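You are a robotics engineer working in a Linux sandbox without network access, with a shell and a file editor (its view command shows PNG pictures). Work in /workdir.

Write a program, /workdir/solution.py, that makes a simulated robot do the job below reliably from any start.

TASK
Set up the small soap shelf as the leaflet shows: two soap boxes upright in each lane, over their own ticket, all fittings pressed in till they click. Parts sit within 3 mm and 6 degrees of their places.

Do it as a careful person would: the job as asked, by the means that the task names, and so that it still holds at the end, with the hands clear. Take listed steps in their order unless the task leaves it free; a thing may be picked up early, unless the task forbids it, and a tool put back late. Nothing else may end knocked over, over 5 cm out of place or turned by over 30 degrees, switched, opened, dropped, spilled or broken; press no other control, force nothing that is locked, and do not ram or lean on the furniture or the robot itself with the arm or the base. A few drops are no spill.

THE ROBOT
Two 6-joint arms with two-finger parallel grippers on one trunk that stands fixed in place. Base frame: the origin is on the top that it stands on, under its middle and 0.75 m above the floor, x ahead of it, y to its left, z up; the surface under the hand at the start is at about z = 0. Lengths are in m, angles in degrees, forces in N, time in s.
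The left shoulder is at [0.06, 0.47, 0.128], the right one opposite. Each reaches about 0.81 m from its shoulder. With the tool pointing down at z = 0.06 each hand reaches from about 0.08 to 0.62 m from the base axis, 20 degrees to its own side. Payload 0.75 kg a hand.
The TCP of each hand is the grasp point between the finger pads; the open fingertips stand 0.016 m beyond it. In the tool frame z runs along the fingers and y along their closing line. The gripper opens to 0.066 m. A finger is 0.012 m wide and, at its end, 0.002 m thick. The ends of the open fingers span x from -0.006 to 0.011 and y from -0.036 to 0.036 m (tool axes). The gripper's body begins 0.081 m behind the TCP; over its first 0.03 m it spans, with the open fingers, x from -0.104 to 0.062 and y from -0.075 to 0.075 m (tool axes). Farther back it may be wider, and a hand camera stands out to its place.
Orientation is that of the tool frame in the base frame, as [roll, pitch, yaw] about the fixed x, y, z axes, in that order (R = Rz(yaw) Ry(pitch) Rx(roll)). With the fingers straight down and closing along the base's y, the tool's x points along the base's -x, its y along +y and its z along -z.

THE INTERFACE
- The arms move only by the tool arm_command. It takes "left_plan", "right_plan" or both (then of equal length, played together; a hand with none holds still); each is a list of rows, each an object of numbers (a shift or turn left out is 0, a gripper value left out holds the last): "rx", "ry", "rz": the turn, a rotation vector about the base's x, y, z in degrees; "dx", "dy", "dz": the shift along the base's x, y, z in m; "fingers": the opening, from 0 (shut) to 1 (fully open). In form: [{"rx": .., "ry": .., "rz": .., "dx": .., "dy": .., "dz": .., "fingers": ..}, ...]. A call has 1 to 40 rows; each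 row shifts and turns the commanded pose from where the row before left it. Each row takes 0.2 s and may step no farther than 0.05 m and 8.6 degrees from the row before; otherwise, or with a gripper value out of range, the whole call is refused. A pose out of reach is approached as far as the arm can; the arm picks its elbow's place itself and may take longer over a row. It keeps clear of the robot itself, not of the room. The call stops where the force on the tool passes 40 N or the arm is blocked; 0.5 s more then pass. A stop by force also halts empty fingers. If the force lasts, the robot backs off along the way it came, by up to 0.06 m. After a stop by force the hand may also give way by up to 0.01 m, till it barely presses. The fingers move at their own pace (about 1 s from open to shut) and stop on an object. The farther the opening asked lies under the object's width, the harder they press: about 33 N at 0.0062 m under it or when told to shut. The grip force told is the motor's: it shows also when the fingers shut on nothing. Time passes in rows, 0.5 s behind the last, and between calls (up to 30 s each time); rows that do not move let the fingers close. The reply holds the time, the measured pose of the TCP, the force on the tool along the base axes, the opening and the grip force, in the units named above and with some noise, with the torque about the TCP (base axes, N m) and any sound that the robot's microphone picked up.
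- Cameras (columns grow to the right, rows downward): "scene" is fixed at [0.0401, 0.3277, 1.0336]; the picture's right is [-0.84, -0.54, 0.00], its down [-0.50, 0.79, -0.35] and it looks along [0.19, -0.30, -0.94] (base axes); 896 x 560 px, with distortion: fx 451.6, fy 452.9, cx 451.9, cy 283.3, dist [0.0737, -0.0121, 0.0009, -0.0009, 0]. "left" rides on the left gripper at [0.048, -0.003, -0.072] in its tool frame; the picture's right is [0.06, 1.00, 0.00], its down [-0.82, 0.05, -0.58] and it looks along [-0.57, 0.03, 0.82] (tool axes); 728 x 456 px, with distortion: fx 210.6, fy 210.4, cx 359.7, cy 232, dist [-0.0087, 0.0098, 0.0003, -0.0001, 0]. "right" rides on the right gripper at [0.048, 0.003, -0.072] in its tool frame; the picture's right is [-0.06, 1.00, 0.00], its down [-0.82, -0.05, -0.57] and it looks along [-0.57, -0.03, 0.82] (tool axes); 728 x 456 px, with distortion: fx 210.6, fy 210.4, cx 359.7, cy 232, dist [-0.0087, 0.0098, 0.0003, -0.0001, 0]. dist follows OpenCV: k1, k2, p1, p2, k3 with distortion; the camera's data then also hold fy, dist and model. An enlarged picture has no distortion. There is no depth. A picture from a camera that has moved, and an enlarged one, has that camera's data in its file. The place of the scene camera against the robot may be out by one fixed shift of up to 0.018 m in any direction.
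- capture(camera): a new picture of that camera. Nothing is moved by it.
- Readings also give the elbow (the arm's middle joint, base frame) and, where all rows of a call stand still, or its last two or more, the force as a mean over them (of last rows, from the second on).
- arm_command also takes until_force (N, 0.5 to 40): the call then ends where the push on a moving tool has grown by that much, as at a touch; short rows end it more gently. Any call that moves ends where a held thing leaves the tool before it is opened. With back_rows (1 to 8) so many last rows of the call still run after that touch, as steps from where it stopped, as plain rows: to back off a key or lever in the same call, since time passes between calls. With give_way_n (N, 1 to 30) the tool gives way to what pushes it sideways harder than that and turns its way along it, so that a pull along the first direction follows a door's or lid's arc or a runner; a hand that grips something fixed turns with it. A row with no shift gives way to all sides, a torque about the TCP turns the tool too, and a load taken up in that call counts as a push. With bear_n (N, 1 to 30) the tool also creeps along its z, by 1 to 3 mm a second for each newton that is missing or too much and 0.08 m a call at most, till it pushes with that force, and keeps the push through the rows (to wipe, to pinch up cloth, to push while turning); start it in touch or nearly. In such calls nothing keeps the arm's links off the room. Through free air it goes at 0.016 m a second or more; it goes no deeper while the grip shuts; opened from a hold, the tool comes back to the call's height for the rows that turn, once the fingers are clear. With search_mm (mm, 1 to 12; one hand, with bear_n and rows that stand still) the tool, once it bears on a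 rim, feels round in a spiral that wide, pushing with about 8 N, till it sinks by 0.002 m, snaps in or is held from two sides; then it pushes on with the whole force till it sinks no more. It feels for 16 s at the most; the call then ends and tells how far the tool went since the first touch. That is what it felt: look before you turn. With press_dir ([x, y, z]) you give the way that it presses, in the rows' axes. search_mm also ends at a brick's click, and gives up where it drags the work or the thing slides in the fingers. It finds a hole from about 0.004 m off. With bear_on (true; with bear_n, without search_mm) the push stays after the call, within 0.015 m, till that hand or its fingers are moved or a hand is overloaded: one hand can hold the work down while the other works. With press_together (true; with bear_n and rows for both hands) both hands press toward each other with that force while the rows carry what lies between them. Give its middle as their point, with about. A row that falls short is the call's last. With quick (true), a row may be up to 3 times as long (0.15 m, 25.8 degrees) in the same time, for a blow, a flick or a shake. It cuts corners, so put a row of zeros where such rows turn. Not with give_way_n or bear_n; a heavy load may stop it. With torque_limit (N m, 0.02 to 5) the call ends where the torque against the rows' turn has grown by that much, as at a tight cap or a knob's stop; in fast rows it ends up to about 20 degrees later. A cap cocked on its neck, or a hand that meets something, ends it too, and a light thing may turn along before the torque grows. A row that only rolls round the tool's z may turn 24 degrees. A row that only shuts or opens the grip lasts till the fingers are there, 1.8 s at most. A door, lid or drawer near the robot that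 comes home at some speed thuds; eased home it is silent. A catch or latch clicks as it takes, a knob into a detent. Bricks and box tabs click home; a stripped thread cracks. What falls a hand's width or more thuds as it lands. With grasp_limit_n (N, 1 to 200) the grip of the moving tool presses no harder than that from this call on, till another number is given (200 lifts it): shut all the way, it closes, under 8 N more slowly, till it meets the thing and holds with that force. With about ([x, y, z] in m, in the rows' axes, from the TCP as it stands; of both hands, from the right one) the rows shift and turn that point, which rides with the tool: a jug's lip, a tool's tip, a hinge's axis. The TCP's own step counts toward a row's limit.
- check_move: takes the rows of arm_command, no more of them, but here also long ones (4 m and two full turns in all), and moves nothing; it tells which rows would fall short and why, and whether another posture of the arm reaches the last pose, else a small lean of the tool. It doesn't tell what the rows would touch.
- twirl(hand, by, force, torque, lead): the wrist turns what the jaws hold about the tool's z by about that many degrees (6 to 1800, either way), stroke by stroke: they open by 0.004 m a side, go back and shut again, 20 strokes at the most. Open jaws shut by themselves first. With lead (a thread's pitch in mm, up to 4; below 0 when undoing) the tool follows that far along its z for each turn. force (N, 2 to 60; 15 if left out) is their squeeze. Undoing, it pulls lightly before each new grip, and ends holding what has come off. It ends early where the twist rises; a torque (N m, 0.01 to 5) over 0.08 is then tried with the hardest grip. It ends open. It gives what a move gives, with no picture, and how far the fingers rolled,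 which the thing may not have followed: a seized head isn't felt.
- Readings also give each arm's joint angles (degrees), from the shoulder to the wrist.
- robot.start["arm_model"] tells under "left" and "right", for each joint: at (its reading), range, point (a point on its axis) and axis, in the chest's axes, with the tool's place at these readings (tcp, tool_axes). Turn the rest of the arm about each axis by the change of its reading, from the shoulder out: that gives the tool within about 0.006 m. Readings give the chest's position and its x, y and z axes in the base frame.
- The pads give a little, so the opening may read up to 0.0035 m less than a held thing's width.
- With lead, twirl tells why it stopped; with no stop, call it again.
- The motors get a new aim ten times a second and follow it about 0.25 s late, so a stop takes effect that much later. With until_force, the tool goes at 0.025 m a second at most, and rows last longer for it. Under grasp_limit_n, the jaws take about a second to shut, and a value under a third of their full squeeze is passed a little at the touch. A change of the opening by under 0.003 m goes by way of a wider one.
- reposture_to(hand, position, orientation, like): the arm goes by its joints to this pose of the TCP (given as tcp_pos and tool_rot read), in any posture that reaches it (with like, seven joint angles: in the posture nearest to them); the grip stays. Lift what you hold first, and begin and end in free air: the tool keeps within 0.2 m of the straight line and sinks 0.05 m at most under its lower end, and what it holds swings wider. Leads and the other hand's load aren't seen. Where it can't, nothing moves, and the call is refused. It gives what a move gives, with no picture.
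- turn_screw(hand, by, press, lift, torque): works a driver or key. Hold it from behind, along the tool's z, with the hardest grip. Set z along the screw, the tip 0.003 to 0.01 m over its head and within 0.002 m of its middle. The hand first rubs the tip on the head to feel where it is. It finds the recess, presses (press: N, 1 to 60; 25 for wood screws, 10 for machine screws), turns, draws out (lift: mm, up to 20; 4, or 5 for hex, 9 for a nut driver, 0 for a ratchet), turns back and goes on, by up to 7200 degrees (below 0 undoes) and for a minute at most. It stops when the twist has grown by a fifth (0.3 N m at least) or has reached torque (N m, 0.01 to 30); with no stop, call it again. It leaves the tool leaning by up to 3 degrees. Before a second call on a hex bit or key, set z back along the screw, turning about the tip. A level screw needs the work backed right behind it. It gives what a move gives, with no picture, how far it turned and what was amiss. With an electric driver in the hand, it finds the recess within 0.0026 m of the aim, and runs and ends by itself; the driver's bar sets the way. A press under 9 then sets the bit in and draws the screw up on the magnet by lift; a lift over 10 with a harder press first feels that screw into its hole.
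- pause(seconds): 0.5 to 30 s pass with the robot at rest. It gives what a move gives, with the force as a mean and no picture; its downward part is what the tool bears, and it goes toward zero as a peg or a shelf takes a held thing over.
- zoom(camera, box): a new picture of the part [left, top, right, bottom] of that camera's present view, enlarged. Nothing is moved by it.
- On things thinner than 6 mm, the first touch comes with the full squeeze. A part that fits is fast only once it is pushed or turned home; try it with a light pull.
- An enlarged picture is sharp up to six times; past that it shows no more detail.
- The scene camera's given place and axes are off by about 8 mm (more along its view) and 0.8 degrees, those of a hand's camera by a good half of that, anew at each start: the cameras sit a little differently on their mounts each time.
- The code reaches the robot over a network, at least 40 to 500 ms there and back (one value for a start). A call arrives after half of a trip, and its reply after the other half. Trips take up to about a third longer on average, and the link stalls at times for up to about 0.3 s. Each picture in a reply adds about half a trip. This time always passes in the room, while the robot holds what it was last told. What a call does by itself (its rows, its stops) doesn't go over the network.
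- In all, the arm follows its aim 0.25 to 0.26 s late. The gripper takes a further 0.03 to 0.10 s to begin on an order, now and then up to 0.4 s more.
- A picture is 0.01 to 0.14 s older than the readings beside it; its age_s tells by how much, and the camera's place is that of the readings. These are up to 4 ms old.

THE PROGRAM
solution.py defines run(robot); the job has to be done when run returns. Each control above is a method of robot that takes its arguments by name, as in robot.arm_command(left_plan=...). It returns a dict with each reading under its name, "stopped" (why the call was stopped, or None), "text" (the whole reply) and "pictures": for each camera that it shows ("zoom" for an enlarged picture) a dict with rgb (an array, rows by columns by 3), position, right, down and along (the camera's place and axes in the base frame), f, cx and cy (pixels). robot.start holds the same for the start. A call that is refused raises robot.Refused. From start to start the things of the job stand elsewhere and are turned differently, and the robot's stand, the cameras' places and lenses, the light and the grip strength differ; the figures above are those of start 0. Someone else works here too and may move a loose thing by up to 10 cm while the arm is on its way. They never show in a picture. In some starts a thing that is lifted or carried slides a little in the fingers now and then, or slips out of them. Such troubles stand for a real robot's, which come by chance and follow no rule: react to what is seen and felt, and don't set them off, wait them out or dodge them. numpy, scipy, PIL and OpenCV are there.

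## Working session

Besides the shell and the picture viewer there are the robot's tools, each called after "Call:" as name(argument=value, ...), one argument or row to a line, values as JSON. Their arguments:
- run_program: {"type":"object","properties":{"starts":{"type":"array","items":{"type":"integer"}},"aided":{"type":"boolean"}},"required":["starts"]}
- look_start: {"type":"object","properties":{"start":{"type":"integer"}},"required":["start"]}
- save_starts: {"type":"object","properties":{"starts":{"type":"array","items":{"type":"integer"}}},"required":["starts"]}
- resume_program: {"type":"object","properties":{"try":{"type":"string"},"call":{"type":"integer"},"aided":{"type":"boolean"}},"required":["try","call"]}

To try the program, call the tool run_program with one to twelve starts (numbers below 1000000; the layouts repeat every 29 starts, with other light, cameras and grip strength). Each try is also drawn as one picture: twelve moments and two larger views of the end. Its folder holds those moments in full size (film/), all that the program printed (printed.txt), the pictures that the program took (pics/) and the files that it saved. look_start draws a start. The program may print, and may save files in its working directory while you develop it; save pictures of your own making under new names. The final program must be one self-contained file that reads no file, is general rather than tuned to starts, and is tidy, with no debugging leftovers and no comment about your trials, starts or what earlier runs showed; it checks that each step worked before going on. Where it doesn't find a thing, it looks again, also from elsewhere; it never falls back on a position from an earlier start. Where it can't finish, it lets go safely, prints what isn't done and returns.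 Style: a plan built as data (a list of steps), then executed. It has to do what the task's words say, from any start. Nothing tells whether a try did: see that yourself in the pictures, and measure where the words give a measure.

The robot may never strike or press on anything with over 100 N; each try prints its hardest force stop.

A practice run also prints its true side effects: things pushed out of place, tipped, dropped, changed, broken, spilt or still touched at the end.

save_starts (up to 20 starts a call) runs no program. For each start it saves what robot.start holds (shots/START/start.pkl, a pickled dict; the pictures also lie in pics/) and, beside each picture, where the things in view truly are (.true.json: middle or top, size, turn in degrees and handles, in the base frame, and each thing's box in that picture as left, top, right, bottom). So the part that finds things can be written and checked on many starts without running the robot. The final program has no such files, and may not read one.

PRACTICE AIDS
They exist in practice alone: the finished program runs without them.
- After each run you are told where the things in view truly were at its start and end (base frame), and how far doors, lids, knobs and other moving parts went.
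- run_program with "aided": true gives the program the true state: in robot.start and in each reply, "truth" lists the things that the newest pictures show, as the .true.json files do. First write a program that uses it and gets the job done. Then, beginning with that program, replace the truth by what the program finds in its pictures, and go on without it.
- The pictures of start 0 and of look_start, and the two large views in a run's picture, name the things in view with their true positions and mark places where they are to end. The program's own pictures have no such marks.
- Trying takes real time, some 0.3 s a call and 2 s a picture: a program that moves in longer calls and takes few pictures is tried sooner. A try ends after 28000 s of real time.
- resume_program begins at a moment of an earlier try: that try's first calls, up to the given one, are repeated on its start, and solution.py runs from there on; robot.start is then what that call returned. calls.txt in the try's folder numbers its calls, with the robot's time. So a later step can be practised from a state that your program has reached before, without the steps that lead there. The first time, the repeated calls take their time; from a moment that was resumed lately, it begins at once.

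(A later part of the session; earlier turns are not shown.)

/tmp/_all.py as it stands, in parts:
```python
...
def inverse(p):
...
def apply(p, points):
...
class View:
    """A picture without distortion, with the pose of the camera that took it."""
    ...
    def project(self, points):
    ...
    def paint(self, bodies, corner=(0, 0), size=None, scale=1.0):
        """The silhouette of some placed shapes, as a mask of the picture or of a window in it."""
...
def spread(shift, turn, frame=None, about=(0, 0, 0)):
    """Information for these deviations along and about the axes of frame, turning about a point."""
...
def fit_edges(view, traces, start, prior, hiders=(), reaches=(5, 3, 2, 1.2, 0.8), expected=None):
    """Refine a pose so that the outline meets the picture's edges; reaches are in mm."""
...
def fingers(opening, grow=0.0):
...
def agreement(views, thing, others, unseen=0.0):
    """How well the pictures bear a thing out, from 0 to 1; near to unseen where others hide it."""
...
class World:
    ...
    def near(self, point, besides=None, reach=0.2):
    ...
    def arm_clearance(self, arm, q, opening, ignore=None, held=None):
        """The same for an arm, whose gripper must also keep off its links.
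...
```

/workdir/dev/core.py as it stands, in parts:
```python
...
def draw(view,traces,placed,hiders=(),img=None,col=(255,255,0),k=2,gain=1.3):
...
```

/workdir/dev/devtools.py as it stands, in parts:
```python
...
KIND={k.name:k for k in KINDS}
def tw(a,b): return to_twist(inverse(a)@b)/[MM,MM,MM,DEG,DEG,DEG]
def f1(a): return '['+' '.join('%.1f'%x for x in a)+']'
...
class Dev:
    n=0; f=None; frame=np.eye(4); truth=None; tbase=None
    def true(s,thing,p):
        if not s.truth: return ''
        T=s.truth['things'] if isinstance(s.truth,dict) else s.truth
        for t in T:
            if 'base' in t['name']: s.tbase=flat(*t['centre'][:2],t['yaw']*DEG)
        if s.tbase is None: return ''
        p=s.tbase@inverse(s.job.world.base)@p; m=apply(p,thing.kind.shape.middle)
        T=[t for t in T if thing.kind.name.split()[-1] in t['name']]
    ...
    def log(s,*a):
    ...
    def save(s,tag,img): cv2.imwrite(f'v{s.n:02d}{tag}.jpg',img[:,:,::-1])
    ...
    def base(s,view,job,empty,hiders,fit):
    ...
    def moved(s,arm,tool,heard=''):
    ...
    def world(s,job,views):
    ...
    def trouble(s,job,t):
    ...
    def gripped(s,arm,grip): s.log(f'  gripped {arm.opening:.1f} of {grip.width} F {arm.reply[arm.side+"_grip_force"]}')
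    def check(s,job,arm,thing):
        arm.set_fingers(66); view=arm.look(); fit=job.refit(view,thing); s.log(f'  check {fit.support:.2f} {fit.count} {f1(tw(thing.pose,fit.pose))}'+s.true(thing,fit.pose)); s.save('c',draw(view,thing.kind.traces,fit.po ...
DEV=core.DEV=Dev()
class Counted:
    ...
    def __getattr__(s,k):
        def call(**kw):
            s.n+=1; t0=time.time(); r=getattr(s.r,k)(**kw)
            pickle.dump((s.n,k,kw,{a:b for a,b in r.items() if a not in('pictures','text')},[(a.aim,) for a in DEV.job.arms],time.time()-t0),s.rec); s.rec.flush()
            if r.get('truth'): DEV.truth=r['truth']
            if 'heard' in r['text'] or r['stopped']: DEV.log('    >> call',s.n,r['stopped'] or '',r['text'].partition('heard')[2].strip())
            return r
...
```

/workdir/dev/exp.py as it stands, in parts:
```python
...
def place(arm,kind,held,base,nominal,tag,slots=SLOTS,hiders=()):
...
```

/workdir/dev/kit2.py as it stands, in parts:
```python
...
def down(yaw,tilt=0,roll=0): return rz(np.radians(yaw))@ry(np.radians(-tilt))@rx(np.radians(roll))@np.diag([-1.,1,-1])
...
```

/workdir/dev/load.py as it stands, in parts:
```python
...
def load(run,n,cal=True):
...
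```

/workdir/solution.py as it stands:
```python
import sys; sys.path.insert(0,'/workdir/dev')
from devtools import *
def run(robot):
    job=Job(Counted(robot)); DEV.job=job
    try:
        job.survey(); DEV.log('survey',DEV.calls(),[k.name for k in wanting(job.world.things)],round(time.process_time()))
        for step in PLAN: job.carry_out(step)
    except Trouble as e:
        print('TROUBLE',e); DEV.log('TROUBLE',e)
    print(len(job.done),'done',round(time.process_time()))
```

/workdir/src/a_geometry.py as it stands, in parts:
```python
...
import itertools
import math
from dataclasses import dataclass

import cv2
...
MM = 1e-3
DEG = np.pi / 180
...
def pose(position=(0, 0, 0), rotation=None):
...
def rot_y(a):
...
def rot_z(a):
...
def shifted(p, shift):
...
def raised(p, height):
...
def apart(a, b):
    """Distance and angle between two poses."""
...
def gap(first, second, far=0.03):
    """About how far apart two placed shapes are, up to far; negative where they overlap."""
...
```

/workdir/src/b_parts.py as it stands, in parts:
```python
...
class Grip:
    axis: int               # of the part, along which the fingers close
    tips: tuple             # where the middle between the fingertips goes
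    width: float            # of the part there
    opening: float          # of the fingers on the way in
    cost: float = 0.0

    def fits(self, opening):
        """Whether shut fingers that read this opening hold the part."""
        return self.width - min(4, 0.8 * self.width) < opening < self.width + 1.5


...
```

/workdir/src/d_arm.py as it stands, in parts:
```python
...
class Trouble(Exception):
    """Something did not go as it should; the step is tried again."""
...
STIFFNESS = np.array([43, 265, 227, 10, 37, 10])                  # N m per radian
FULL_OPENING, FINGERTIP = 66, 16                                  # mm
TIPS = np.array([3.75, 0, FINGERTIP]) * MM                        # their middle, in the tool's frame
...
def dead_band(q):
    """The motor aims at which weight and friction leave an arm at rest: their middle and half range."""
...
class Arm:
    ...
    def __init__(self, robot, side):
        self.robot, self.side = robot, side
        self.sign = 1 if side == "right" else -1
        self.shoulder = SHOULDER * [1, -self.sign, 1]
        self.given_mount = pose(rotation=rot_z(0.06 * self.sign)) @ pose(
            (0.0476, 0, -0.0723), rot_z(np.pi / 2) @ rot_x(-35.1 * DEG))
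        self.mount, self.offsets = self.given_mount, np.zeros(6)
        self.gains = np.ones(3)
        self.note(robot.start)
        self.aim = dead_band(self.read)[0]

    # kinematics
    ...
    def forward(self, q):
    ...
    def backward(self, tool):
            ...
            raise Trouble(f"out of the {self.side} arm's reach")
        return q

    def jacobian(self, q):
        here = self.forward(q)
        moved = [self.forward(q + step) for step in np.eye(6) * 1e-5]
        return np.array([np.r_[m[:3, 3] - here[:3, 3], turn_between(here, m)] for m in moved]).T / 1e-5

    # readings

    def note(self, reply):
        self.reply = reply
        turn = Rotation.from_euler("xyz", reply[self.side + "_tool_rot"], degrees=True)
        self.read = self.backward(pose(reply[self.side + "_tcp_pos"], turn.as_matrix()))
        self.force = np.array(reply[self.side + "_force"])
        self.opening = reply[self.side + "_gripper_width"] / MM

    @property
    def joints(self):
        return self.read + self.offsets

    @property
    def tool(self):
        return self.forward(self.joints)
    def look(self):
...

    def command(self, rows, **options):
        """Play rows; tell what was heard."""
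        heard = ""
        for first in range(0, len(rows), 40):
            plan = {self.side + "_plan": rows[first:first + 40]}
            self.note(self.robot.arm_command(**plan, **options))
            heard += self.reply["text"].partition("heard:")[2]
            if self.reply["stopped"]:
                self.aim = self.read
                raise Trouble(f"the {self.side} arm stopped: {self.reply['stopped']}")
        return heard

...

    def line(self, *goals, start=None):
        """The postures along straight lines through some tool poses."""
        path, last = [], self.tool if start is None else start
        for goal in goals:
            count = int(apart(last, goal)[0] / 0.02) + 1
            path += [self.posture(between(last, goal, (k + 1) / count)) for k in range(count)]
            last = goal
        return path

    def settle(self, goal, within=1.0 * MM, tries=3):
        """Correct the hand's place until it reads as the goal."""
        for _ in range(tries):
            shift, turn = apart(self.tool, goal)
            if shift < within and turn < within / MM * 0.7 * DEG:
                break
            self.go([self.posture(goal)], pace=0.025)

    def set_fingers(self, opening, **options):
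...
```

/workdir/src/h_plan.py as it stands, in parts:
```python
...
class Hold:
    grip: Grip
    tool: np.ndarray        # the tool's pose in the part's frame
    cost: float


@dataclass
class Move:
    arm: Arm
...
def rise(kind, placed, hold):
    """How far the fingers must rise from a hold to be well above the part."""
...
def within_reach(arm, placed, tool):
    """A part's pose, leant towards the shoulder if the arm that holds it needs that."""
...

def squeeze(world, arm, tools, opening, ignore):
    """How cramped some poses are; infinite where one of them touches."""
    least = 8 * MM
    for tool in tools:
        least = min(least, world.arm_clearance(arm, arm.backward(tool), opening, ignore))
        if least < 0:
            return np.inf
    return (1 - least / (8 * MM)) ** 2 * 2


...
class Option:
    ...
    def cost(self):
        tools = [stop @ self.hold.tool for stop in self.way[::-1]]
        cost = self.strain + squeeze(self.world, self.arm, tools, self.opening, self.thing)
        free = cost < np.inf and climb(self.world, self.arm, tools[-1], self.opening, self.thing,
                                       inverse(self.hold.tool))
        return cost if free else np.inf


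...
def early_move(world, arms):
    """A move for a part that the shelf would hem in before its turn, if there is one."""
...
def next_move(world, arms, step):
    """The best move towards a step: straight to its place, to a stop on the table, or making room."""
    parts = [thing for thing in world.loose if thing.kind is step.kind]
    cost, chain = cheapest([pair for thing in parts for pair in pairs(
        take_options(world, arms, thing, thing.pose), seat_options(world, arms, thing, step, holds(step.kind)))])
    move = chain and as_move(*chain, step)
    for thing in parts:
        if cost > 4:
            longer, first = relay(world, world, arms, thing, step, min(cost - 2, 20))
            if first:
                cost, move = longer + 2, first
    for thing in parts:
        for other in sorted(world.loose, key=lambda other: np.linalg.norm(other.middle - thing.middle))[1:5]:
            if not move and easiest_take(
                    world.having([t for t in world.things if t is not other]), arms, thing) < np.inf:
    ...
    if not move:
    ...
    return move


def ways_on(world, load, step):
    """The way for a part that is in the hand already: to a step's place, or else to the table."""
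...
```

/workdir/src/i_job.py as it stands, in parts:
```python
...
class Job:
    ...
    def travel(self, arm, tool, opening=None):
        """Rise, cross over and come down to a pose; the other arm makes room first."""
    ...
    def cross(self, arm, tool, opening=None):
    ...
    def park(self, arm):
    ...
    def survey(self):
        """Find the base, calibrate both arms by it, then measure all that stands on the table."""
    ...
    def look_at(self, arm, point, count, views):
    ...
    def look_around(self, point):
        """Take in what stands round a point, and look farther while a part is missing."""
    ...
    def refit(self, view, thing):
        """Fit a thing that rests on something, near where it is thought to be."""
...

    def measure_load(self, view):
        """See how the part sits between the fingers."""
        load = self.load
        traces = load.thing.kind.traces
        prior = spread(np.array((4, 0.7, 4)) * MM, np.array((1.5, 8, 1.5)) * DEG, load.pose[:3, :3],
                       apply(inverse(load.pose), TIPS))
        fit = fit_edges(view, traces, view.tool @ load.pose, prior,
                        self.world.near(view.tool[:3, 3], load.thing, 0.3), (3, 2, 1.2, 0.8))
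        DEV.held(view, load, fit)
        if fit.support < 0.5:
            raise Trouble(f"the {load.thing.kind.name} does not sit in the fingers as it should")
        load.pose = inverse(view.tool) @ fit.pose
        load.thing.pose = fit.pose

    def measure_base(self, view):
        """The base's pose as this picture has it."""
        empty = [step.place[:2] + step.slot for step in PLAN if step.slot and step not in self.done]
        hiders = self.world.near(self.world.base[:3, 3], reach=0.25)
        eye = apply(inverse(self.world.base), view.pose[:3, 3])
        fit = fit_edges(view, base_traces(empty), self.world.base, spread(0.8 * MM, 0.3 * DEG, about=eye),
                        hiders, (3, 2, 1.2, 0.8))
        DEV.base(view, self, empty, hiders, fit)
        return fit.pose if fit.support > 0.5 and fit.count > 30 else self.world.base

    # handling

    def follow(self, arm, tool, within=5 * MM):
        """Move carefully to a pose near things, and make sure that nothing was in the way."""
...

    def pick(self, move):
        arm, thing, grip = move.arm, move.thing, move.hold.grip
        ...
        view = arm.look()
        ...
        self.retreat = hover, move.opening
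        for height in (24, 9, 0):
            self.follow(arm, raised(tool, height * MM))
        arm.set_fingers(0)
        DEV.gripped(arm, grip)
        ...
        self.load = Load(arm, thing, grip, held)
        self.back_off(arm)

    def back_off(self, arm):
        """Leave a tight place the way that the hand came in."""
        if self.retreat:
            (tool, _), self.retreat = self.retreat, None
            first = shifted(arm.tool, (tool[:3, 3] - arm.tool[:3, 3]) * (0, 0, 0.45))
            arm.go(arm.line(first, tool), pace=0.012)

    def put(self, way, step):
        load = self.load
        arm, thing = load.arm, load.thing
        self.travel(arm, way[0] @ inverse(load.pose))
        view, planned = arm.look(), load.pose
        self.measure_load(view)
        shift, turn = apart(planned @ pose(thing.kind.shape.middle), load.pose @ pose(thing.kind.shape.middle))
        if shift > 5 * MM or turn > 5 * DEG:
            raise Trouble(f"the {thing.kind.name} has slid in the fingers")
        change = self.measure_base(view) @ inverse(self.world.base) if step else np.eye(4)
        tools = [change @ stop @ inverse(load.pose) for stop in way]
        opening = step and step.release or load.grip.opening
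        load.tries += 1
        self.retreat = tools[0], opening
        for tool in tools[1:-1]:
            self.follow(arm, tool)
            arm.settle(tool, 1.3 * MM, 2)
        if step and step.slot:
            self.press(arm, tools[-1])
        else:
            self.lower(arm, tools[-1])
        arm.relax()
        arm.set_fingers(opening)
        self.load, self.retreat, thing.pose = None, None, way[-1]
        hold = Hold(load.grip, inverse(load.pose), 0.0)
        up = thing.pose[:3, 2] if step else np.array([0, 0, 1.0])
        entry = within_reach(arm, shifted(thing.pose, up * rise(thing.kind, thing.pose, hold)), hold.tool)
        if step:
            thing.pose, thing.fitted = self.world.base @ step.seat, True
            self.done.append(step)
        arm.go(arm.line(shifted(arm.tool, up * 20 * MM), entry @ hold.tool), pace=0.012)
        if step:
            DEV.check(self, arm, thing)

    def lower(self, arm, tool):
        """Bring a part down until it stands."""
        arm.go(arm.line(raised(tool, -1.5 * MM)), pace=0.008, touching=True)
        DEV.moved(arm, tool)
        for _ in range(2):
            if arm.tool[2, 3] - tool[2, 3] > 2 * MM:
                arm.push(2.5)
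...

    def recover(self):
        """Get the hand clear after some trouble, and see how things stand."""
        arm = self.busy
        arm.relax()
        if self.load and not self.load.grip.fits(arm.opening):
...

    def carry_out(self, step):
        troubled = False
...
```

```bash
cd /workdir/dev; cat > t17.py <<'E'
from rec1 import *
D=pickle.load(open('/tmp/tr.pkl','rb'))
rows=[]; seg={}
for s,L in D.items():
    cnt={'left':0,'right':0}; prev={}
    for d in L:
        sd=d['side']
        if d['stopped']: cnt[sd]+=1; continue
        st=np.diff(d['path'],axis=0); mv=np.flatnonzero(np.abs(st).max(1)>1e-5)
        if not len(mv) or d['F'][2]>4.5: continue
        d['seg']=seg.setdefault((s,sd,cnt[sd]),len(seg)); d['last']=st[mv[-1]]; d['still']=len(st)-1-mv[-1]; d['s']=s; rows.append(d)
print(len(rows),len(seg))
# joint regression with cartesian offsets
X=[];Y=[];meta=[]
ns=len(seg); 
for d in rows:
    q=d['q1']; Ji=np.linalg.inv(d['J']); dq=d['q1']-d['q0']; e=d['path'][-1]-q
    lev=UPPER_ARM[2]*np.sin(q[1]+.2)+FOREARM*np.sin(q[1]+q[2]); l2=FOREARM*np.sin(q[1]+q[2])
    for j in range(6):
        if abs(dq[j])<.3*DEG or np.sign(dq[j])!=np.sign(d['last'][j]): continue
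        x=np.zeros(ns*6+6*5); x[d['seg']*6:d['seg']*6+6]=Ji[j]*[MM,MM,MM,DEG,DEG,DEG]/DEG
        sg=np.sign(dq[j]); x[ns*6+j*5:ns*6+j*5+5]=[lev*(j==1),l2*(j in(1,2)),sg,sg*lev*(j==1)+sg*l2*(j==2),0]
        X.append(x);Y.append(e[j]/DEG);meta.append((j,sg,abs(d['last'][j])/DEG,d['still'],q[2]/DEG,d['s'],d['side']=='left',abs(dq[j])/DEG,d['n']))
X=np.array(X);Y=np.array(Y);meta=np.array(meta)
w=np.ones(len(Y))
for it in range(5):
    c=np.linalg.solve((X.T*w)@X+1e-3*np.eye(X.shape[1]),(X.T*w)@Y); r=Y-X@c; w=1/(1+(r/.3)**2)
print(c[:ns*6].reshape(-1,6)); print(list(seg)); print(c[ns*6:].reshape(6,5))
for j in range(6):
    m=meta[:,0]==j; print('joint',j,'rms %.2f'%r[m].std(),'mad %.2f'%(1.48*np.median(abs(r[m]))),end=' | ')
    for lo,hi in((0,.3),(.3,.6),(.6,1),(1,2),(2,4),(4,20)):
        k=m&(meta[:,2]>=lo)&(meta[:,2]<hi); 
        if k.sum()>5: print(f'{lo}-{hi}: {np.mean(r[k]*meta[k,1]):+.2f}±{(r[k]*meta[k,1]).std():.2f}({k.sum()})',end=' ')
    print()
for j in(1,2):
  for lo,hi in((26,45),(45,60),(60,80),(80,110),(110,170)):
    print('joint',j,'elbow',lo,hi,end=': ')
    for a,b in((0,.5),(.5,1.2),(1.2,2.5),(2.5,20)):
        k=(meta[:,0]==j)&(meta[:,4]>=lo)&(meta[:,4]<hi)&(meta[:,2]>=a)&(meta[:,2]<b)
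        if k.sum()>3: print(f'step {a}-{b}: {np.mean(r[k]*meta[k,1]):+.2f}±{(r[k]*meta[k,1]).std():.2f}({k.sum()})',end=' ')
    print()
  for s in D:
    for l in(0,1):
        k=(meta[:,0]==j)&(meta[:,5]==s)&(meta[:,6]==l); print(f' s{s}{"rl"[l]} {np.mean(r[k]*meta[k,1]):+.2f}±{(r[k]*meta[k,1]).std():.2f}',end='')
  print()
E
python3 t17.py
```

```text
1591 10
[[-1.06  1.96  3.83 -0.11 -0.   -0.08]
 [-0.01 -0.76  4.13  0.34 -0.3   0.03]
 [-0.89  1.18 -1.84 -0.22 -0.03 -0.04]
 [-1.4  -0.87  3.18  0.15  0.14  0.13]
 [ 9.36  2.87 -7.98  0.64 -2.46  0.12]
 [-2.13  0.57  3.13 -0.15  0.05 -0.25]
 [-1.66 -1.8   3.72  0.16  0.12 -0.13]
 [-0.07 -0.53 -1.4  -0.02  0.01  0.05]
 [-2.12  0.09  3.58 -0.13 -0.17 -0.13]
 [ 0.19 -0.97  4.27  0.32 -0.2   0.13]]
[(0, 'left', 0), (0, 'right', 0), (1, 'left', 0), (1, 'right', 0), (1, 'right', 1), (2, 'left', 0), (2, 'right', 0), (2, 'right', 1), (4, 'left', 0), (4, 'right', 0)]
[[ 0.    0.    0.12  0.    0.  ]
 [-3.48  0.65  0.31  1.76  0.  ]
 [ 0.   -1.15  0.77 -1.28  0.  ]
 [ 0.    0.    0.11  0.    0.  ]
 [ 0.    0.    0.18  0.    0.  ]
 [ 0.    0.    0.14  0.    0.  ]]
joint 0 rms 0.22 mad 0.23 | 0-0.3: -0.05±0.19(206) 0.3-0.6: -0.03±0.21(64) 0.6-1: +0.07±0.19(23) 1-2: +0.07±0.21(39) 2-4: +0.12±0.25(66) 4-20: +0.06±0.27(91) 
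joint 1 rms 0.33 mad 0.27 | 0-0.3: -0.11±0.35(131) 0.3-0.6: +0.04±0.31(277) 0.6-1: -0.01±0.29(277) 1-2: -0.01±0.28(228) 2-4: +0.04±0.40(116) 4-20: +0.16±0.43(51) 
joint 2 rms 0.56 mad 0.39 | 0-0.3: +0.07±0.62(74) 0.3-0.6: +0.05±0.49(192) 0.6-1: +0.00±0.50(388) 1-2: -0.00±0.57(332) 2-4: +0.08±0.59(161) 4-20: +0.05±0.74(74) 
joint 3 rms 0.40 mad 0.40 | 0-0.3: -0.05±0.39(298) 0.3-0.6: -0.03±0.35(99) 0.6-1: +0.08±0.35(39) 1-2: +0.07±0.46(39) 2-4: +0.08±0.55(21) 4-20: +0.43±0.37(19) 
joint 4 rms 0.56 mad 0.43 | 0-0.3: -0.09±0.67(70) 0.3-0.6: -0.10±0.66(120) 0.6-1: +0.00±0.51(163) 1-2: +0.02±0.54(543) 2-4: -0.01±0.53(271) 4-20: -0.12±0.66(57) 
joint 5 rms 0.38 mad 0.33 | 0-0.3: -0.05±0.33(345) 0.3-0.6: +0.01±0.35(133) 0.6-1: +0.12±0.43(69) 1-2: +0.05±0.47(72) 2-4: +0.23±0.49(28) 4-20: +0.09±0.39(118) 
joint 1 elbow 26 45: step 0-0.5: -0.13±0.54(28) step 0.5-1.2: +0.15±0.60(16) step 1.2-2.5: +0.11±0.50(26) step 2.5-20: +0.16±0.59(29) 
joint 1 elbow 45 60: step 0-0.5: -0.07±0.27(68) step 0.5-1.2: +0.10±0.31(36) step 1.2-2.5: -0.12±0.29(30) step 2.5-20: +0.19±0.43(18) 
joint 1 elbow 60 80: step 0-0.5: -0.01±0.27(75) step 0.5-1.2: -0.02±0.27(71) step 1.2-2.5: -0.08±0.28(11) step 2.5-20: -0.06±0.35(21) 
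joint 1 elbow 80 110: step 0-0.5: -0.03±0.31(116) step 0.5-1.2: +0.03±0.29(207) step 1.2-2.5: -0.03±0.21(51) step 2.5-20: +0.07±0.28(51) 
joint 1 elbow 110 170: step 0-0.5: +0.00±0.23(15) step 0.5-1.2: +0.02±0.26(131) step 1.2-2.5: +0.00±0.29(73) step 2.5-20: +0.13±0.30(7) 
 s0r -0.07±0.33 s0l +0.07±0.31 s1r -0.02±0.43 s1l +0.01±0.31 s2r -0.02±0.30 s2l +0.07±0.30 s4r -0.08±0.33 s4l +0.06±0.25
joint 2 elbow 26 45: step 0-0.5: +0.37±0.85(27) step 0.5-1.2: -0.19±0.75(38) step 1.2-2.5: +0.38±0.92(43) step 2.5-20: +0.23±1.06(41) 
joint 2 elbow 45 60: step 0-0.5: -0.19±0.52(34) step 0.5-1.2: -0.08±0.53(71) step 1.2-2.5: -0.05±0.56(65) step 2.5-20: +0.11±0.63(23) 
joint 2 elbow 60 80: step 0-0.5: -0.05±0.37(29) step 0.5-1.2: -0.01±0.47(103) step 1.2-2.5: -0.10±0.68(25) step 2.5-20: -0.05±0.58(23) 
joint 2 elbow 80 110: step 0-0.5: +0.12±0.56(87) step 0.5-1.2: +0.06±0.50(239) step 1.2-2.5: +0.03±0.44(70) step 2.5-20: +0.05±0.46(48) 
joint 2 elbow 110 170: step 0-0.5: -0.05±0.18(16) step 0.5-1.2: -0.02±0.25(150) step 1.2-2.5: -0.03±0.31(71) step 2.5-20: -0.15±0.36(18) 
 s0r +0.13±0.56 s0l -0.08±0.39 s1r +0.04±0.88 s1l +0.05±0.48 s2r +0.09±0.59 s2l -0.11±0.42 s4r +0.15±0.55 s4l -0.04±0.41
```

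```bash
cd /workdir/dev; cat > t18.py <<'E'
from devtools import *
import glob
def held(f):
    d=pickle.load(open(f,'rb')); v=View.__new__(View); v.rgb=cv2.imdecode(d['rgb'],1).astype('f4'); v.focal,v.centre=d['focal'],d['centre']; v.size=np.array(v.rgb.shape[1::-1]); v.pose=d['cam']; v.tool=d['tool']; v.maps={}; v.masks={}
    v.empty=np.unpackbits(d['empty'])[:v.size.prod()].reshape(v.size[::-1])>0; v.blind=v.empty|(v.paint([(fingers(round(d['opening']),1.5),v.tool)])>0); d['view']=v; d['f']=f[13:]; d['K']=KIND[d['kind']]
    return d
def fit(d,sh,tu,reaches=(3,2,1.2,.8)):
    p=d['pose']; prior=spread(np.array(sh)*MM,np.array(tu)*DEG,p[:3,:3],apply(inverse(p),TIPS))
    return fit_edges(d['view'],d['K'].traces,d['tool']@p,prior,(),reaches)
if __name__=='__main__':
    H=[held(f) for f in sorted(glob.glob('/workdir/runs/017_*/held*.pkl'))]
    out={}
    for d in H:
        a=fit(d,(4,.7,4),(1.5,8,1.5)); b=fit(d,(1,.7,.7),(1.5,2,1.5))
        T0=d['tool']@d['pose']; m=d['K'].shape.middle
        e=lambda F:(apply(F.pose,m)-apply(T0,m))@d['tool'][:3,:3]/MM
        out.setdefault(d['kind'].split()[-1],[]).append(np.r_[e(a),a.support,e(b),b.support])
    for k,v in out.items():
        v=np.array(v); print(k,len(v),'median',np.median(v,0),'mad',1.48*np.median(abs(v-np.median(v,0)),0))
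    ims=[]
    for k in('fence','ticket','stop','flag'):
        for d in [d for d in H if k in d['kind']][1:12:5][:2]:
            a=fit(d,(4,.7,4),(1.5,8,1.5)); im=draw(d['view'],d['K'].traces,a.pose,k=3); c=np.int32(d['view'].project(apply(a.pose,d['K'].shape.middle))*3); c=np.clip(c,(240,240),np.array(im.shape[1::-1])-240); ims.append(im[c[1]-240:c[1]+240,c[0]-200:c[0]+200,::-1])
    ims+=[ims[0]*0]*(8-len(ims)); cv2.imwrite('m.png',np.vstack([np.hstack(ims[:4]),np.hstack(ims[4:])]))
E
python3 t18.py
```

```text
divider 18 median [ 0.14  0.08  0.06  0.87  0.07  0.08 -0.04  0.84] mad [0.54 0.38 0.61 0.1  0.48 0.33 0.11 0.11]
fence 13 median [-0.13  0.02  1.67  0.8  -0.05 -0.04  0.08  0.74] mad [0.74 0.2  1.14 0.15 0.75 0.18 0.17 0.12]
box 31 median [ 0.2   0.01 -0.06  0.87  0.2  -0.01 -0.06  0.85] mad [0.78 0.23 0.68 0.12 0.73 0.32 0.34 0.14]
stop 16 median [ 0.26  0.06 -0.05  0.95  0.24  0.06 -0.02  0.95] mad [0.53 0.27 0.42 0.02 0.58 0.26 0.31 0.02]
ticket 14 median [-0.09  0.04  0.38  0.62  0.28 -0.02  0.1   0.62] mad [0.79 0.18 0.42 0.12 0.21 0.22 0.11 0.15]
flag 7 median [-0.73 -0.02 -0.58  0.79 -0.12 -0.05 -0.1   0.79] mad [1.72 0.35 1.39 0.13 0.41 0.32 0.16 0.06]
```

View /workdir/dev/m.png

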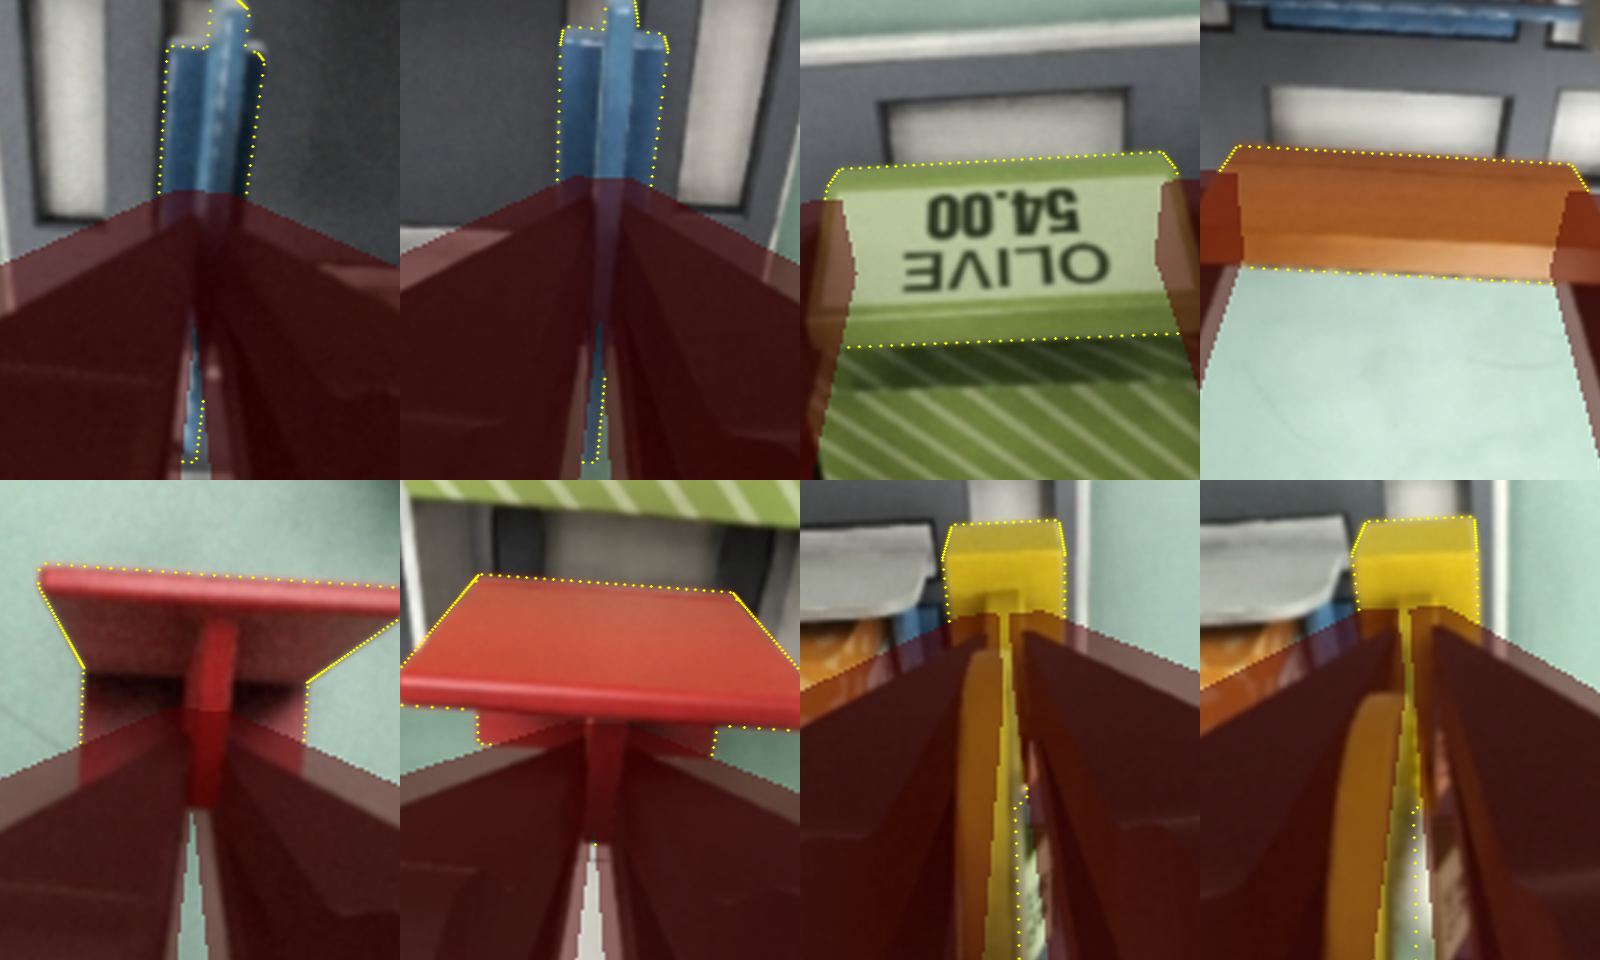

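```bash
cd /workdir/dev; cat > t19.py <<'E'
from t18 import *
H=[held(f) for f in sorted(glob.glob('/workdir/runs/017_*/held*.pkl'))]
ims=[]
for d in H:
    b=fit(d,(1,.7,.7),(1.5,2,1.5))
    if b.support<.66:
        print(d['f'],d['kind'],round(b.support,2),b.count)
        im=draw(d['view'],d['K'].traces,b.pose,k=2); c=np.int32(d['view'].project(apply(b.pose,d['K'].shape.middle))*2); c=np.clip(c,(160,160),np.array(im.shape[1::-1])-160); ims.append(im[c[1]-160:c[1]+160,c[0]-160:c[0]+160,::-1])
ims=ims[:15]; ims+=[ims[0]*0]*(15-len(ims)); cv2.imwrite('m.png',np.vstack([np.hstack(ims[k:k+5]) for k in(0,5,10)]))
E
python3 t19.py
```

```text
/017_start0/held111.pkl divider 0.6 99
/017_start0/held207.pkl front fence 0.58 41
/017_start0/held231.pkl front fence 0.64 46
/017_start0/held253.pkl front fence 0.65 44
/017_start0/held342.pkl lavender box 0.48 48
/017_start0/held361.pkl lavender box 0.49 50
/017_start0/held577.pkl olive ticket 0.63 51
/017_start0/held602.pkl orange ticket 0.54 45
/017_start1/held382.pkl orange box 0.65 112
/017_start1/held509.pkl olive ticket 0.51 42
/017_start1/held520.pkl olive ticket 0.61 51
/017_start1/held581.pkl flag 0.28 29
/017_start2/held477.pkl lavender ticket 0.62 52
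/017_start2/held525.pkl orange ticket 0.61 51
/017_start4/held132.pkl divider 0.65 83
/017_start4/held376.pkl lavender box 0.57 98
/017_start4/held594.pkl olive ticket 0.61 51
/017_start4/held615.pkl orange ticket 0.54 44
/017_start4/held635.pkl flag 0.56 53
```

View /workdir/dev/m.png

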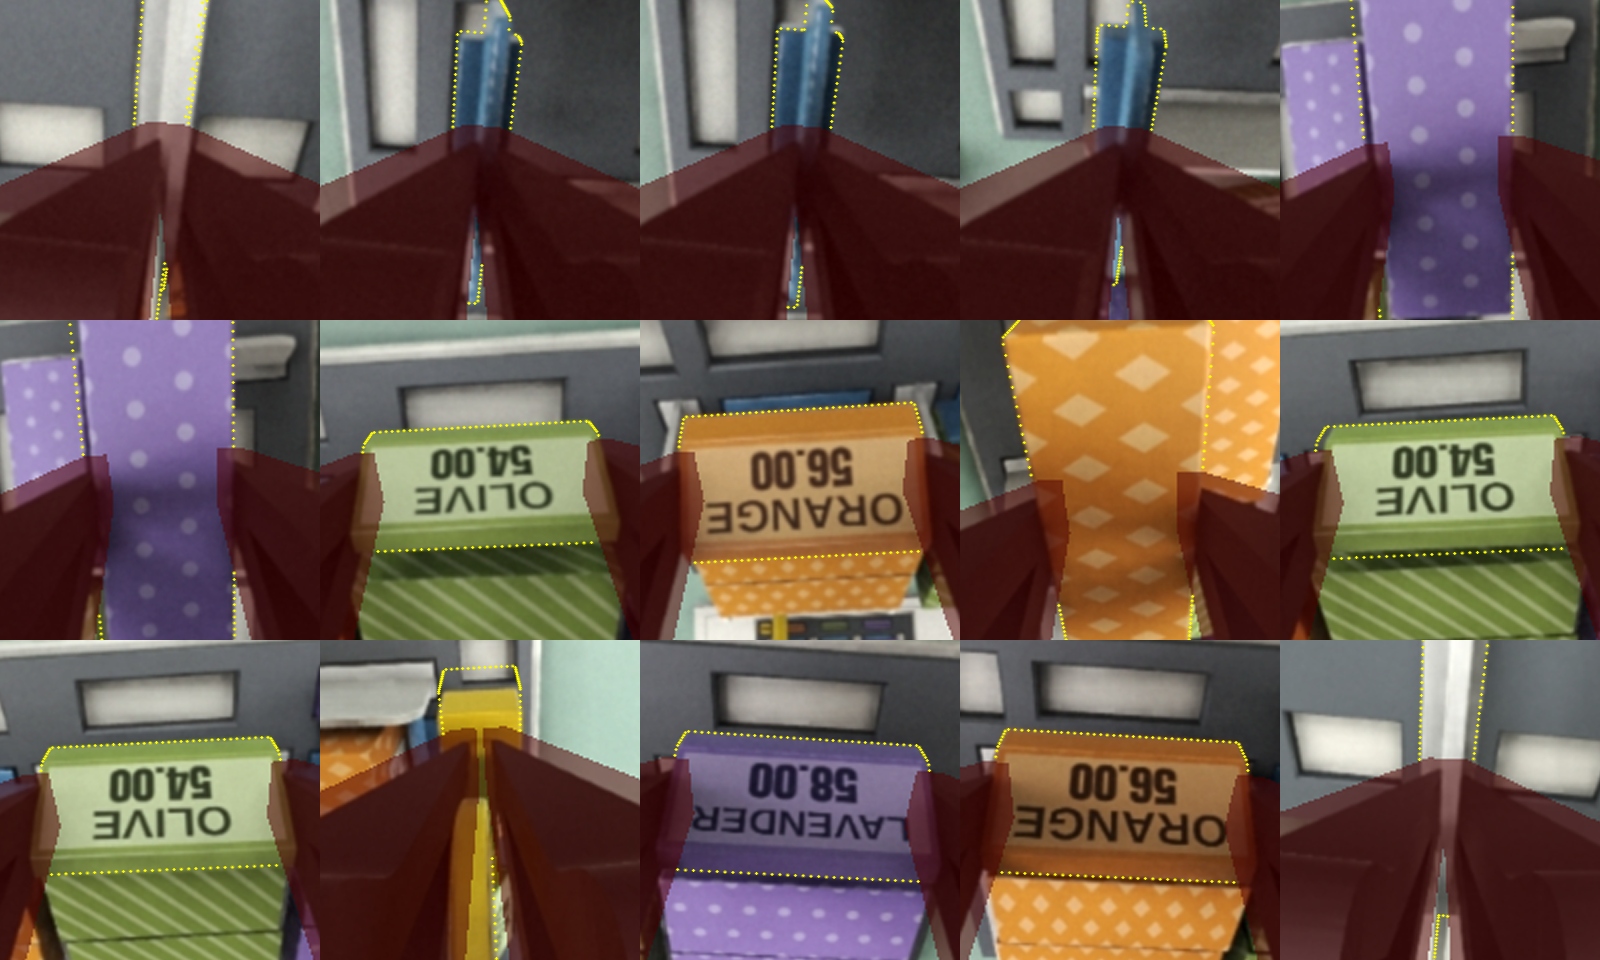

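```bash
cd /workdir; grep -h -A12 "box at" runs/017_start*/log.txt | grep "check" | awk '{print $2}' | sort -n | head -8 | tr '\n' ' '; grep -h "check" runs/017_start*/log.txt | awk '{print $2}' | sort -n | head -12 | tr '\n' ' '; sed -n 245,252p runs/017_start1/calls.txt | cut -c1-250
python3 - <<'E'
import re
def sub(f,a,b):
    s=open(f).read(); assert s.count(a)==1,(f,a,s.count(a)); open(f,'w').write(s.replace(a,b))
f='src/d_arm.py'
sub(f,'''        self.gains = np.ones(3)
        self.note(robot.start)
''','''        self.gains = np.ones(3)
        self.clicks = []            # what it has heard: "snap" as a fitting takes, "pop" as one lets go
        self.note(robot.start)
''')
sub(f,'''    # readings

    def note(self, reply):
        self.reply = reply
''','''    def sparing(self, q, shoulder):
        """A posture with the shoulder left at an angle, if a slight tilt of the fingers makes up for it."""
        axis = rot_z(self.sign * q[0])[:, 1]
        rates = np.linalg.solve(self.jacobian(q), np.r_[np.cross(self.forward(q)[:3, 2] * 0.02, axis), axis])
        return q + rates * (shoulder - q[1]) / rates[1] if abs(shoulder - q[1]) < abs(rates[1]) * DEG else q

    # readings

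    def note(self, reply):
        self.reply = reply
''')
sub(f,'''        self.opening = reply[self.side + "_gripper_width"] / MM

''','''        self.opening = reply[self.side + "_gripper_width"] / MM
        self.clicks += re.findall("snap|pop", reply.get("text", "").partition("heard:")[2])

    @property
    def clicked(self):
        return self.clicks[-1:] == ["snap"]

''')
s=open(f).read()
a=s.index('    def command(self'); b=s.index('    def line(self')
s=s[:a]+'''    def command(self, rows):
        for first in range(0, len(rows), 40):
            self.note(self.robot.arm_command(**{self.side + "_plan": rows[first:first + 40]}))
            if self.reply["stopped"]:
                self.aim = self.read
                raise Trouble(self.reply["stopped"].partition(";")[0])

    def go(self, path, opening=None, pace=0.04, touching=False):
        """Move through some postures, aiming each joint as far beyond them as its friction needs."""
        at, aims = self.read, []
        middle, half = dead_band(at)
        slack = np.clip((self.aim - middle) / half, -1, 1)
        for q in path:
            shoulder = at[1] + self.offsets[1]
            if (q[1] - shoulder) * slack[1] < 0:
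                q = self.sparing(q, shoulder)
            step = q - self.offsets - at
            moves = np.abs(step) > 0.08 * DEG
            at, slack = at + step * moves, np.where(moves, np.sign(step), slack)
            middle, half = dead_band(at)
            aims.append(middle + half * slack)
        rows = self.rows(aims, pace) + [{"dz": 0.0}] * (3 if pace > 0.03 else 1)
        if opening is not None:
            rows[0]["fingers"] = opening / FULL_OPENING
        self.command(rows)
        self.aim = aims[-1] if touching else aims[-1] + 0.6 * (self.read - at)

    def push(self, force):
        """Aim deeper against something, so that the force on it grows straight down."""
        aim = self.aim - self.jacobian(self.joints)[2] * force / STIFFNESS
        self.command(self.rows([aim], 0.004))
        self.aim = aim

    def relax(self, force=0.0):
        """Stop pushing, but for a little force straight down, without moving."""
        middle, half = dead_band(self.read)
        aim = np.clip(self.aim, middle - half, middle + half) - self.jacobian(self.joints)[2] * force / STIFFNESS
        self.command(self.rows([aim], 0.01))
        self.aim = aim

'''+s[b:]
a=s.index('    def settle(self')
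s=s[:a]+'''    def set_fingers(self, opening):
        self.command([{"fingers": opening / FULL_OPENING}])
'''
open(f,'w').write(s)
sub('src/a_geometry.py','import math\n','import math\nimport re\n')

f='src/i_job.py'
s=open(f).read()
a=s.index('    def measure_load(self'); b=s.index('    def measure_base(self')
s=s[:a]+'''    def measure_load(self, view):
        """See how the part sits between the fingers: as it was gripped, unless it clearly has slid."""
        load = self.load
        hiders = self.world.near(view.tool[:3, 3], load.thing, 0.3)

        def fit_from(held, slide, turn):
            prior = spread(np.array((slide, 0.7, slide)) * MM, np.array((1.5, turn, 1.5)) * DEG, held[:3, :3],
                           apply(inverse(held), TIPS))
            return fit_edges(view, load.thing.kind.traces, view.tool @ held, prior, hiders, (3, 2, 1.2, 0.8))

        def merit(fit):
            return fit.count * (1.7 - 0.7 / max(fit.support, 0.01))

        fit = fit_from(load.pose, 0.9, 2)
        if fit.support < 0.85:
            slid = max((fit_from(pose(TIPS + (x * MM, 0, z * MM), rot_y(turn * DEG)) @ pose(-TIPS) @ load.pose, 4, 8)
                        for x, z, turn in itertools.product((0, -6, 6), (0, 7), (0, -10, 10))), key=merit)
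            if merit(slid) > merit(fit) + 0.25 * slid.count:
                fit = slid
        DEV.held(view, load, fit)
        if fit.support < 0.45:
            raise Trouble(f"the {load.thing.kind.name} does not sit in the fingers as it should")
        load.pose = inverse(view.tool) @ fit.pose
        load.thing.pose = fit.pose

'''+s[b:]
a=s.index('    def follow(self'); b=s.index('    def pick(self')
s=s[:a]+'''    def follow(self, arm, tool, within=2.2 * MM):
        """Move carefully to a pose near things, and make sure that nothing was in the way."""
        for _ in range(4):
            arm.go(arm.line(tool), pace=0.015)
            DEV.moved(arm, tool)
            miss = apply(arm.tool, TIPS) - apply(tool, TIPS)
            if np.linalg.norm(miss[:2]) < within and abs(miss[2]) < within + 0.8 * MM:
                return
        if np.linalg.norm(miss) > 5 * MM:
            raise Trouble("something is in the way of the hand")

'''+s[b:]
s=s.replace('''        for height in (24, 9, 0):
            self.follow(arm, raised(tool, height * MM))
''','''        for height, within in ((24, 3), (9, 2.5), (0, 1.8)):
            self.follow(arm, raised(tool, height * MM), within * MM)
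''')
a=s.index('    def put(self'); b=s.index('    def recover(self')
s=s[:a]+'''    def put(self, way, step):
        """Set the load down along a way: on the shelf, or without a step on the table."""
        load = self.load
        arm, thing = load.arm, load.thing
        load.tries += 1
        self.travel(arm, way[0] @ inverse(load.pose))
        view, planned = arm.look(), load.pose
        self.measure_load(view)
        shift, turn = apart(planned @ pose(thing.kind.shape.middle), load.pose @ pose(thing.kind.shape.middle))
        if shift > 5 * MM or turn > 5 * DEG:
            raise Trouble(f"the {thing.kind.name} has slid in the fingers")
        change = self.measure_base(view) @ inverse(self.world.base) if step else np.eye(4)
        tools = [change @ stop @ inverse(load.pose) for stop in way]
        opening = step and step.release or load.grip.opening
        self.retreat = tools[0], opening
        for tool in tools[1:-1]:
            self.follow(arm, tool, (1.3 if step else 3) * MM)
        if step and step.slot:
            self.press(arm, tools[-1])
        else:
            self.lower(arm, tools[-1])
        arm.set_fingers(opening)
        self.load, self.retreat, thing.pose, self.focus = None, None, way[-1], way[-1][:3, 3]
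        hold = Hold(load.grip, inverse(load.pose), 0.0)
        up = thing.pose[:3, 2] if step else np.array([0, 0, 1.0])
        entry = within_reach(arm, shifted(thing.pose, up * rise(thing.kind, thing.pose, hold)), hold.tool)
        arm.go(arm.line(shifted(arm.tool, up * 20 * MM), entry @ hold.tool), pace=0.012)
        if step:
            self.confirm(arm, thing, step)

    def lower(self, arm, tool):
        """Bring a part down until it stands."""
        arm.go(arm.line(raised(tool, -1.5 * MM)), pace=0.008, touching=True)
        DEV.moved(arm, tool)
        for _ in range(2):
            if arm.tool[2, 3] - tool[2, 3] > 2 * MM:
                arm.push(2.5)
                DEV.moved(arm, tool)
        if apart(arm.tool, tool)[0] > 4 * MM:
            raise Trouble(f"the {self.load.thing.kind.name} does not come down")
        arm.relax()

    def press(self, arm, tool):
        """Push a fitting home until it clicks."""
        name, arm.clicks = self.load.thing.kind.name, []
        arm.go(arm.line(tool), pace=0.008, touching=True)
        DEV.moved(arm, tool)
        miss = apply(arm.tool, TIPS) - apply(tool, TIPS)
        if miss[2] > 6 * MM and np.linalg.norm(miss[:2]) > 2.2 * MM and not arm.clicked:
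            raise Trouble(f"the {name} has met the rim of its slot")
        for _ in range(7):
            if arm.clicked or arm.force[2] > 25:
                break
            arm.push(4.5)
            DEV.moved(arm, tool)
        if not arm.clicked:
            raise Trouble(f"the {name} does not click")
        arm.relax(2.5)
        DEV.moved(arm, tool)

    def confirm(self, arm, thing, step):
        """A fitting must not have popped out again; a box must be seen to stand in its place."""
        thing.pose = self.world.base @ step.seat
        if step.slot and not arm.clicked:
            raise Trouble(f"the {thing.kind.name} has popped out again")
        if not step.slot:
            arm.set_fingers(FULL_OPENING)
            view = arm.look()
            fit = self.refit(view, thing)
            DEV.check(view, self, thing, fit)
            shift, turn = apart(thing.pose, fit.pose)
            if fit.support < 0.5 or shift > 6 * MM or turn > 6 * DEG:
                thing.pose = fit.pose
                raise Trouble(f"the {thing.kind.name} does not stand in its place")
        thing.fitted = True
        self.done.append(step)

'''+s[b:]
a=s.index('    def carry_out(self')
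s=s[:a]+'''    def advance(self, step):
        """Make one move towards a step."""
        load = self.load
        if load:
            goes_on = load.thing.kind is step.kind and load.tries < 4
            self.put(*ways_on(self.world, load, step if goes_on else None))
        else:
            move = step is PLAN[0] and early_move(self.world, self.arms)
            move = move or next_move(self.world, self.arms, step)
            DEV.move(self, step, move)
            self.pick(move)
            self.put(move.way, move.step)

    def carry_out(self, step):
        troubles, shaken = 0, False
        for _ in range(20):
            try:
                if shaken:
                    self.recover()
                shaken = False
                self.advance(step)
            except Trouble as trouble:
                print(f"At {step}: {trouble}.")
                DEV.trouble(self, trouble)
                troubles, shaken = troubles + 1, True
            if step in self.done:
                return
            if troubles > 9:
                break
        raise Trouble(f"{step} could not be placed")

    def inspect(self):
        """Look the shelf over; a step whose part is not seen in its place is not done."""
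        views = []
        self.look_at(self.busy, self.world.base[:3, 3], 3, views)
        for step in PLAN:
            *others, part = sorted(self.world.things, key=lambda thing: -np.linalg.norm(
                (self.world.base @ step.seat - thing.pose)[:3, 3]))
            DEV.log('  inspect', step, round(agreement(views, part, others, 1.0), 2))
            if agreement(views, part, others, 1.0) < 0.4:
                self.done.remove(step)

    def let_go(self):
        """Set down what is still held, and bring both hands clear."""
        for _ in range(3):
            try:
                self.get_clear()
                if self.load:
                    self.put(*ways_on(self.world, self.load, None))
                for arm in self.arms:
                    self.park(arm)
                return
            except Trouble as trouble:
                print(f"While letting go: {trouble}.")


def run(robot):
    job = Job(robot)
    try:
        job.survey()
        for step in PLAN:
            job.carry_out(step)
        job.inspect()
    except (Trouble, robot.Refused) as trouble:
        print(f"Giving up: {trouble}.")
    job.let_go()
    for step in PLAN:
        if step not in job.done:
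            print(f"Not done: {step}.")
    print(f"{len(job.done)} of {len(PLAN)} parts are in place.")
'''
s=s.replace('''    def recover(self):
        """Get the hand clear after some trouble, and see how things stand."""
        arm = self.busy
''','''    def get_clear(self):
        """Stop pushing, notice a lost load, and leave any tight place."""
        arm = self.busy
''').replace('''        self.back_off(arm)
        if not self.load:
            self.look_around(self.focus)
''','''        self.back_off(arm)

    def recover(self):
        self.get_clear()
        if not self.load:
            self.look_around(self.focus)
''')
open(f,'w').write(s)

f='src/h_plan.py'
sub(f,'''    parts = [thing for thing in world.loose if thing.kind is step.kind]
    cost, chain''','''    parts = [thing for thing in world.loose if thing.kind is step.kind]
    for thing in world.loose:
        if gap(thing.body, (step.kind.shape, world.base @ step.seat)) < 0 and thing.kind is step.kind:
            parts = [thing]
    cost, chain''')
sub(f,'''def squeeze(world, arm, tools, opening, ignore):
    """How cramped some poses are; infinite where one of them touches."""
    least = 8 * MM
    for tool in tools:
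        least = min(least, world.arm_clearance(arm, arm.backward(tool), opening, ignore))
        if least < 0:
''','''def squeeze(world, arm, tools, opening, ignore, leeway):
    """How cramped some poses are; infinite where one of them touches."""
    least = 8 * MM
    for tool in tools:
        least = min(least, world.arm_clearance(arm, arm.backward(tool), opening, ignore))
        if least < -leeway:
''')
sub(f,"squeeze(self.world, self.arm, tools, self.opening, self.thing)","squeeze(self.world, self.arm, tools, self.opening, self.thing, self.hold.leeway)")
sub(f,'''    cost: float


@dataclass
class Move''','''    cost: float = 0.0
    leeway: float = 0.0     # how much of the margins it may use up


@dataclass
class Move''')
sub(f,"hold = Hold(load.grip, inverse(load.pose), 0.0)","hold = Hold(load.grip, inverse(load.pose), leeway=1.5 * MM)")
sub('src/i_job.py',"Hold(load.grip, inverse(load.pose), 0.0)","Hold(load.grip, inverse(load.pose))")
f='dev/devtools.py'
s=open(f).read()
a=s.index('    def check(s'); b=s.index('DEV=core.DEV')
s=s[:a]+'''    def check(s,view,job,thing,fit):
        s.log(f'  check {fit.support:.2f} {fit.count} {f1(tw(thing.pose,fit.pose))}'+s.true(thing,fit.pose)); s.save('c',draw(view,thing.kind.traces,fit.pose,job.world.near(thing.middle,thing)))
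'''+s[b:]
s=s.replace("""DEV.log('    >> call',s.n,r['stopped'] or '',r['text'].partition('heard')[2].strip())""","""DEV.log('    >> call',s.n,k,(r['stopped'] or '')[:90],r['text'].partition('heard')[2].strip().split('\\n')[0])""")
s=s.replace("[(a.aim,) for a in DEV.job.arms]","[(a.aim,) for a in DEV.job.arms] if DEV.job else 0").replace("n=0; f=None;","job=None; n=0; f=None;")
open(f,'w').write(s)
E
cat > dev/whole.py <<'E'
import sys; sys.path.insert(0,'/workdir/dev')
from devtools import *
def run(robot):
    init=Job.__init__
    def spy(s,r): init(s,r); DEV.job=s
    Job.__init__=spy
    core.run(Counted(robot)); print('cpu',round(time.process_time()))
E
cat > dev/build.py <<'E'
import glob,re
head=open('/workdir/src/0_head.txt').read()
src=head+'\n\n'.join(open(f).read() for f in sorted(glob.glob('/workdir/src/[a-z]_*.py')))
src=''.join(l for l in src.splitlines(True) if not l.strip().startswith('DEV.'))
assert 'DEV' not in src
compile(src,'solution.py','exec'); open('/workdir/final.py','w').write(src)
print(len(src.splitlines()),'lines; longest',max(map(len,src.splitlines())))
E
cat > src/0_head.txt <<'E'
"""Sets up the small soap shelf as the leaflet shows.

PLAN lists the steps. The hand cameras find the base, which also calibrates the arms, and then the
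parts. Each part is taken by whichever hand suits it, by way of a stop on the table where need be,
and is measured again in the fingers above its place. A fitting counts once it has clicked, a box
once it is seen to stand in its lane. After any trouble the hand gets clear, looks and tries again.
"""
E
python3 dev/build.py; cp dev/whole.py solution.py; cd dev; python3 -c "
from devtools import *
print('ok')"
```

```text
0.47 0.63 0.68 0.68 0.69 0.74 0.81 0.84 0.32 0.47 0.55 0.62 0.63 0.64 0.65 0.65 0.66 0.68 0.68 0.68 245 502.9 s arm_command
246 504.3 s arm_command
247 505.8 s arm_command
248 507.1 s arm_command
249 508.5 s arm_command
250 509.6 s arm_command
251 510.9 s arm_command
252 513.5 s arm_command
1933 lines; longest 118
ok
```

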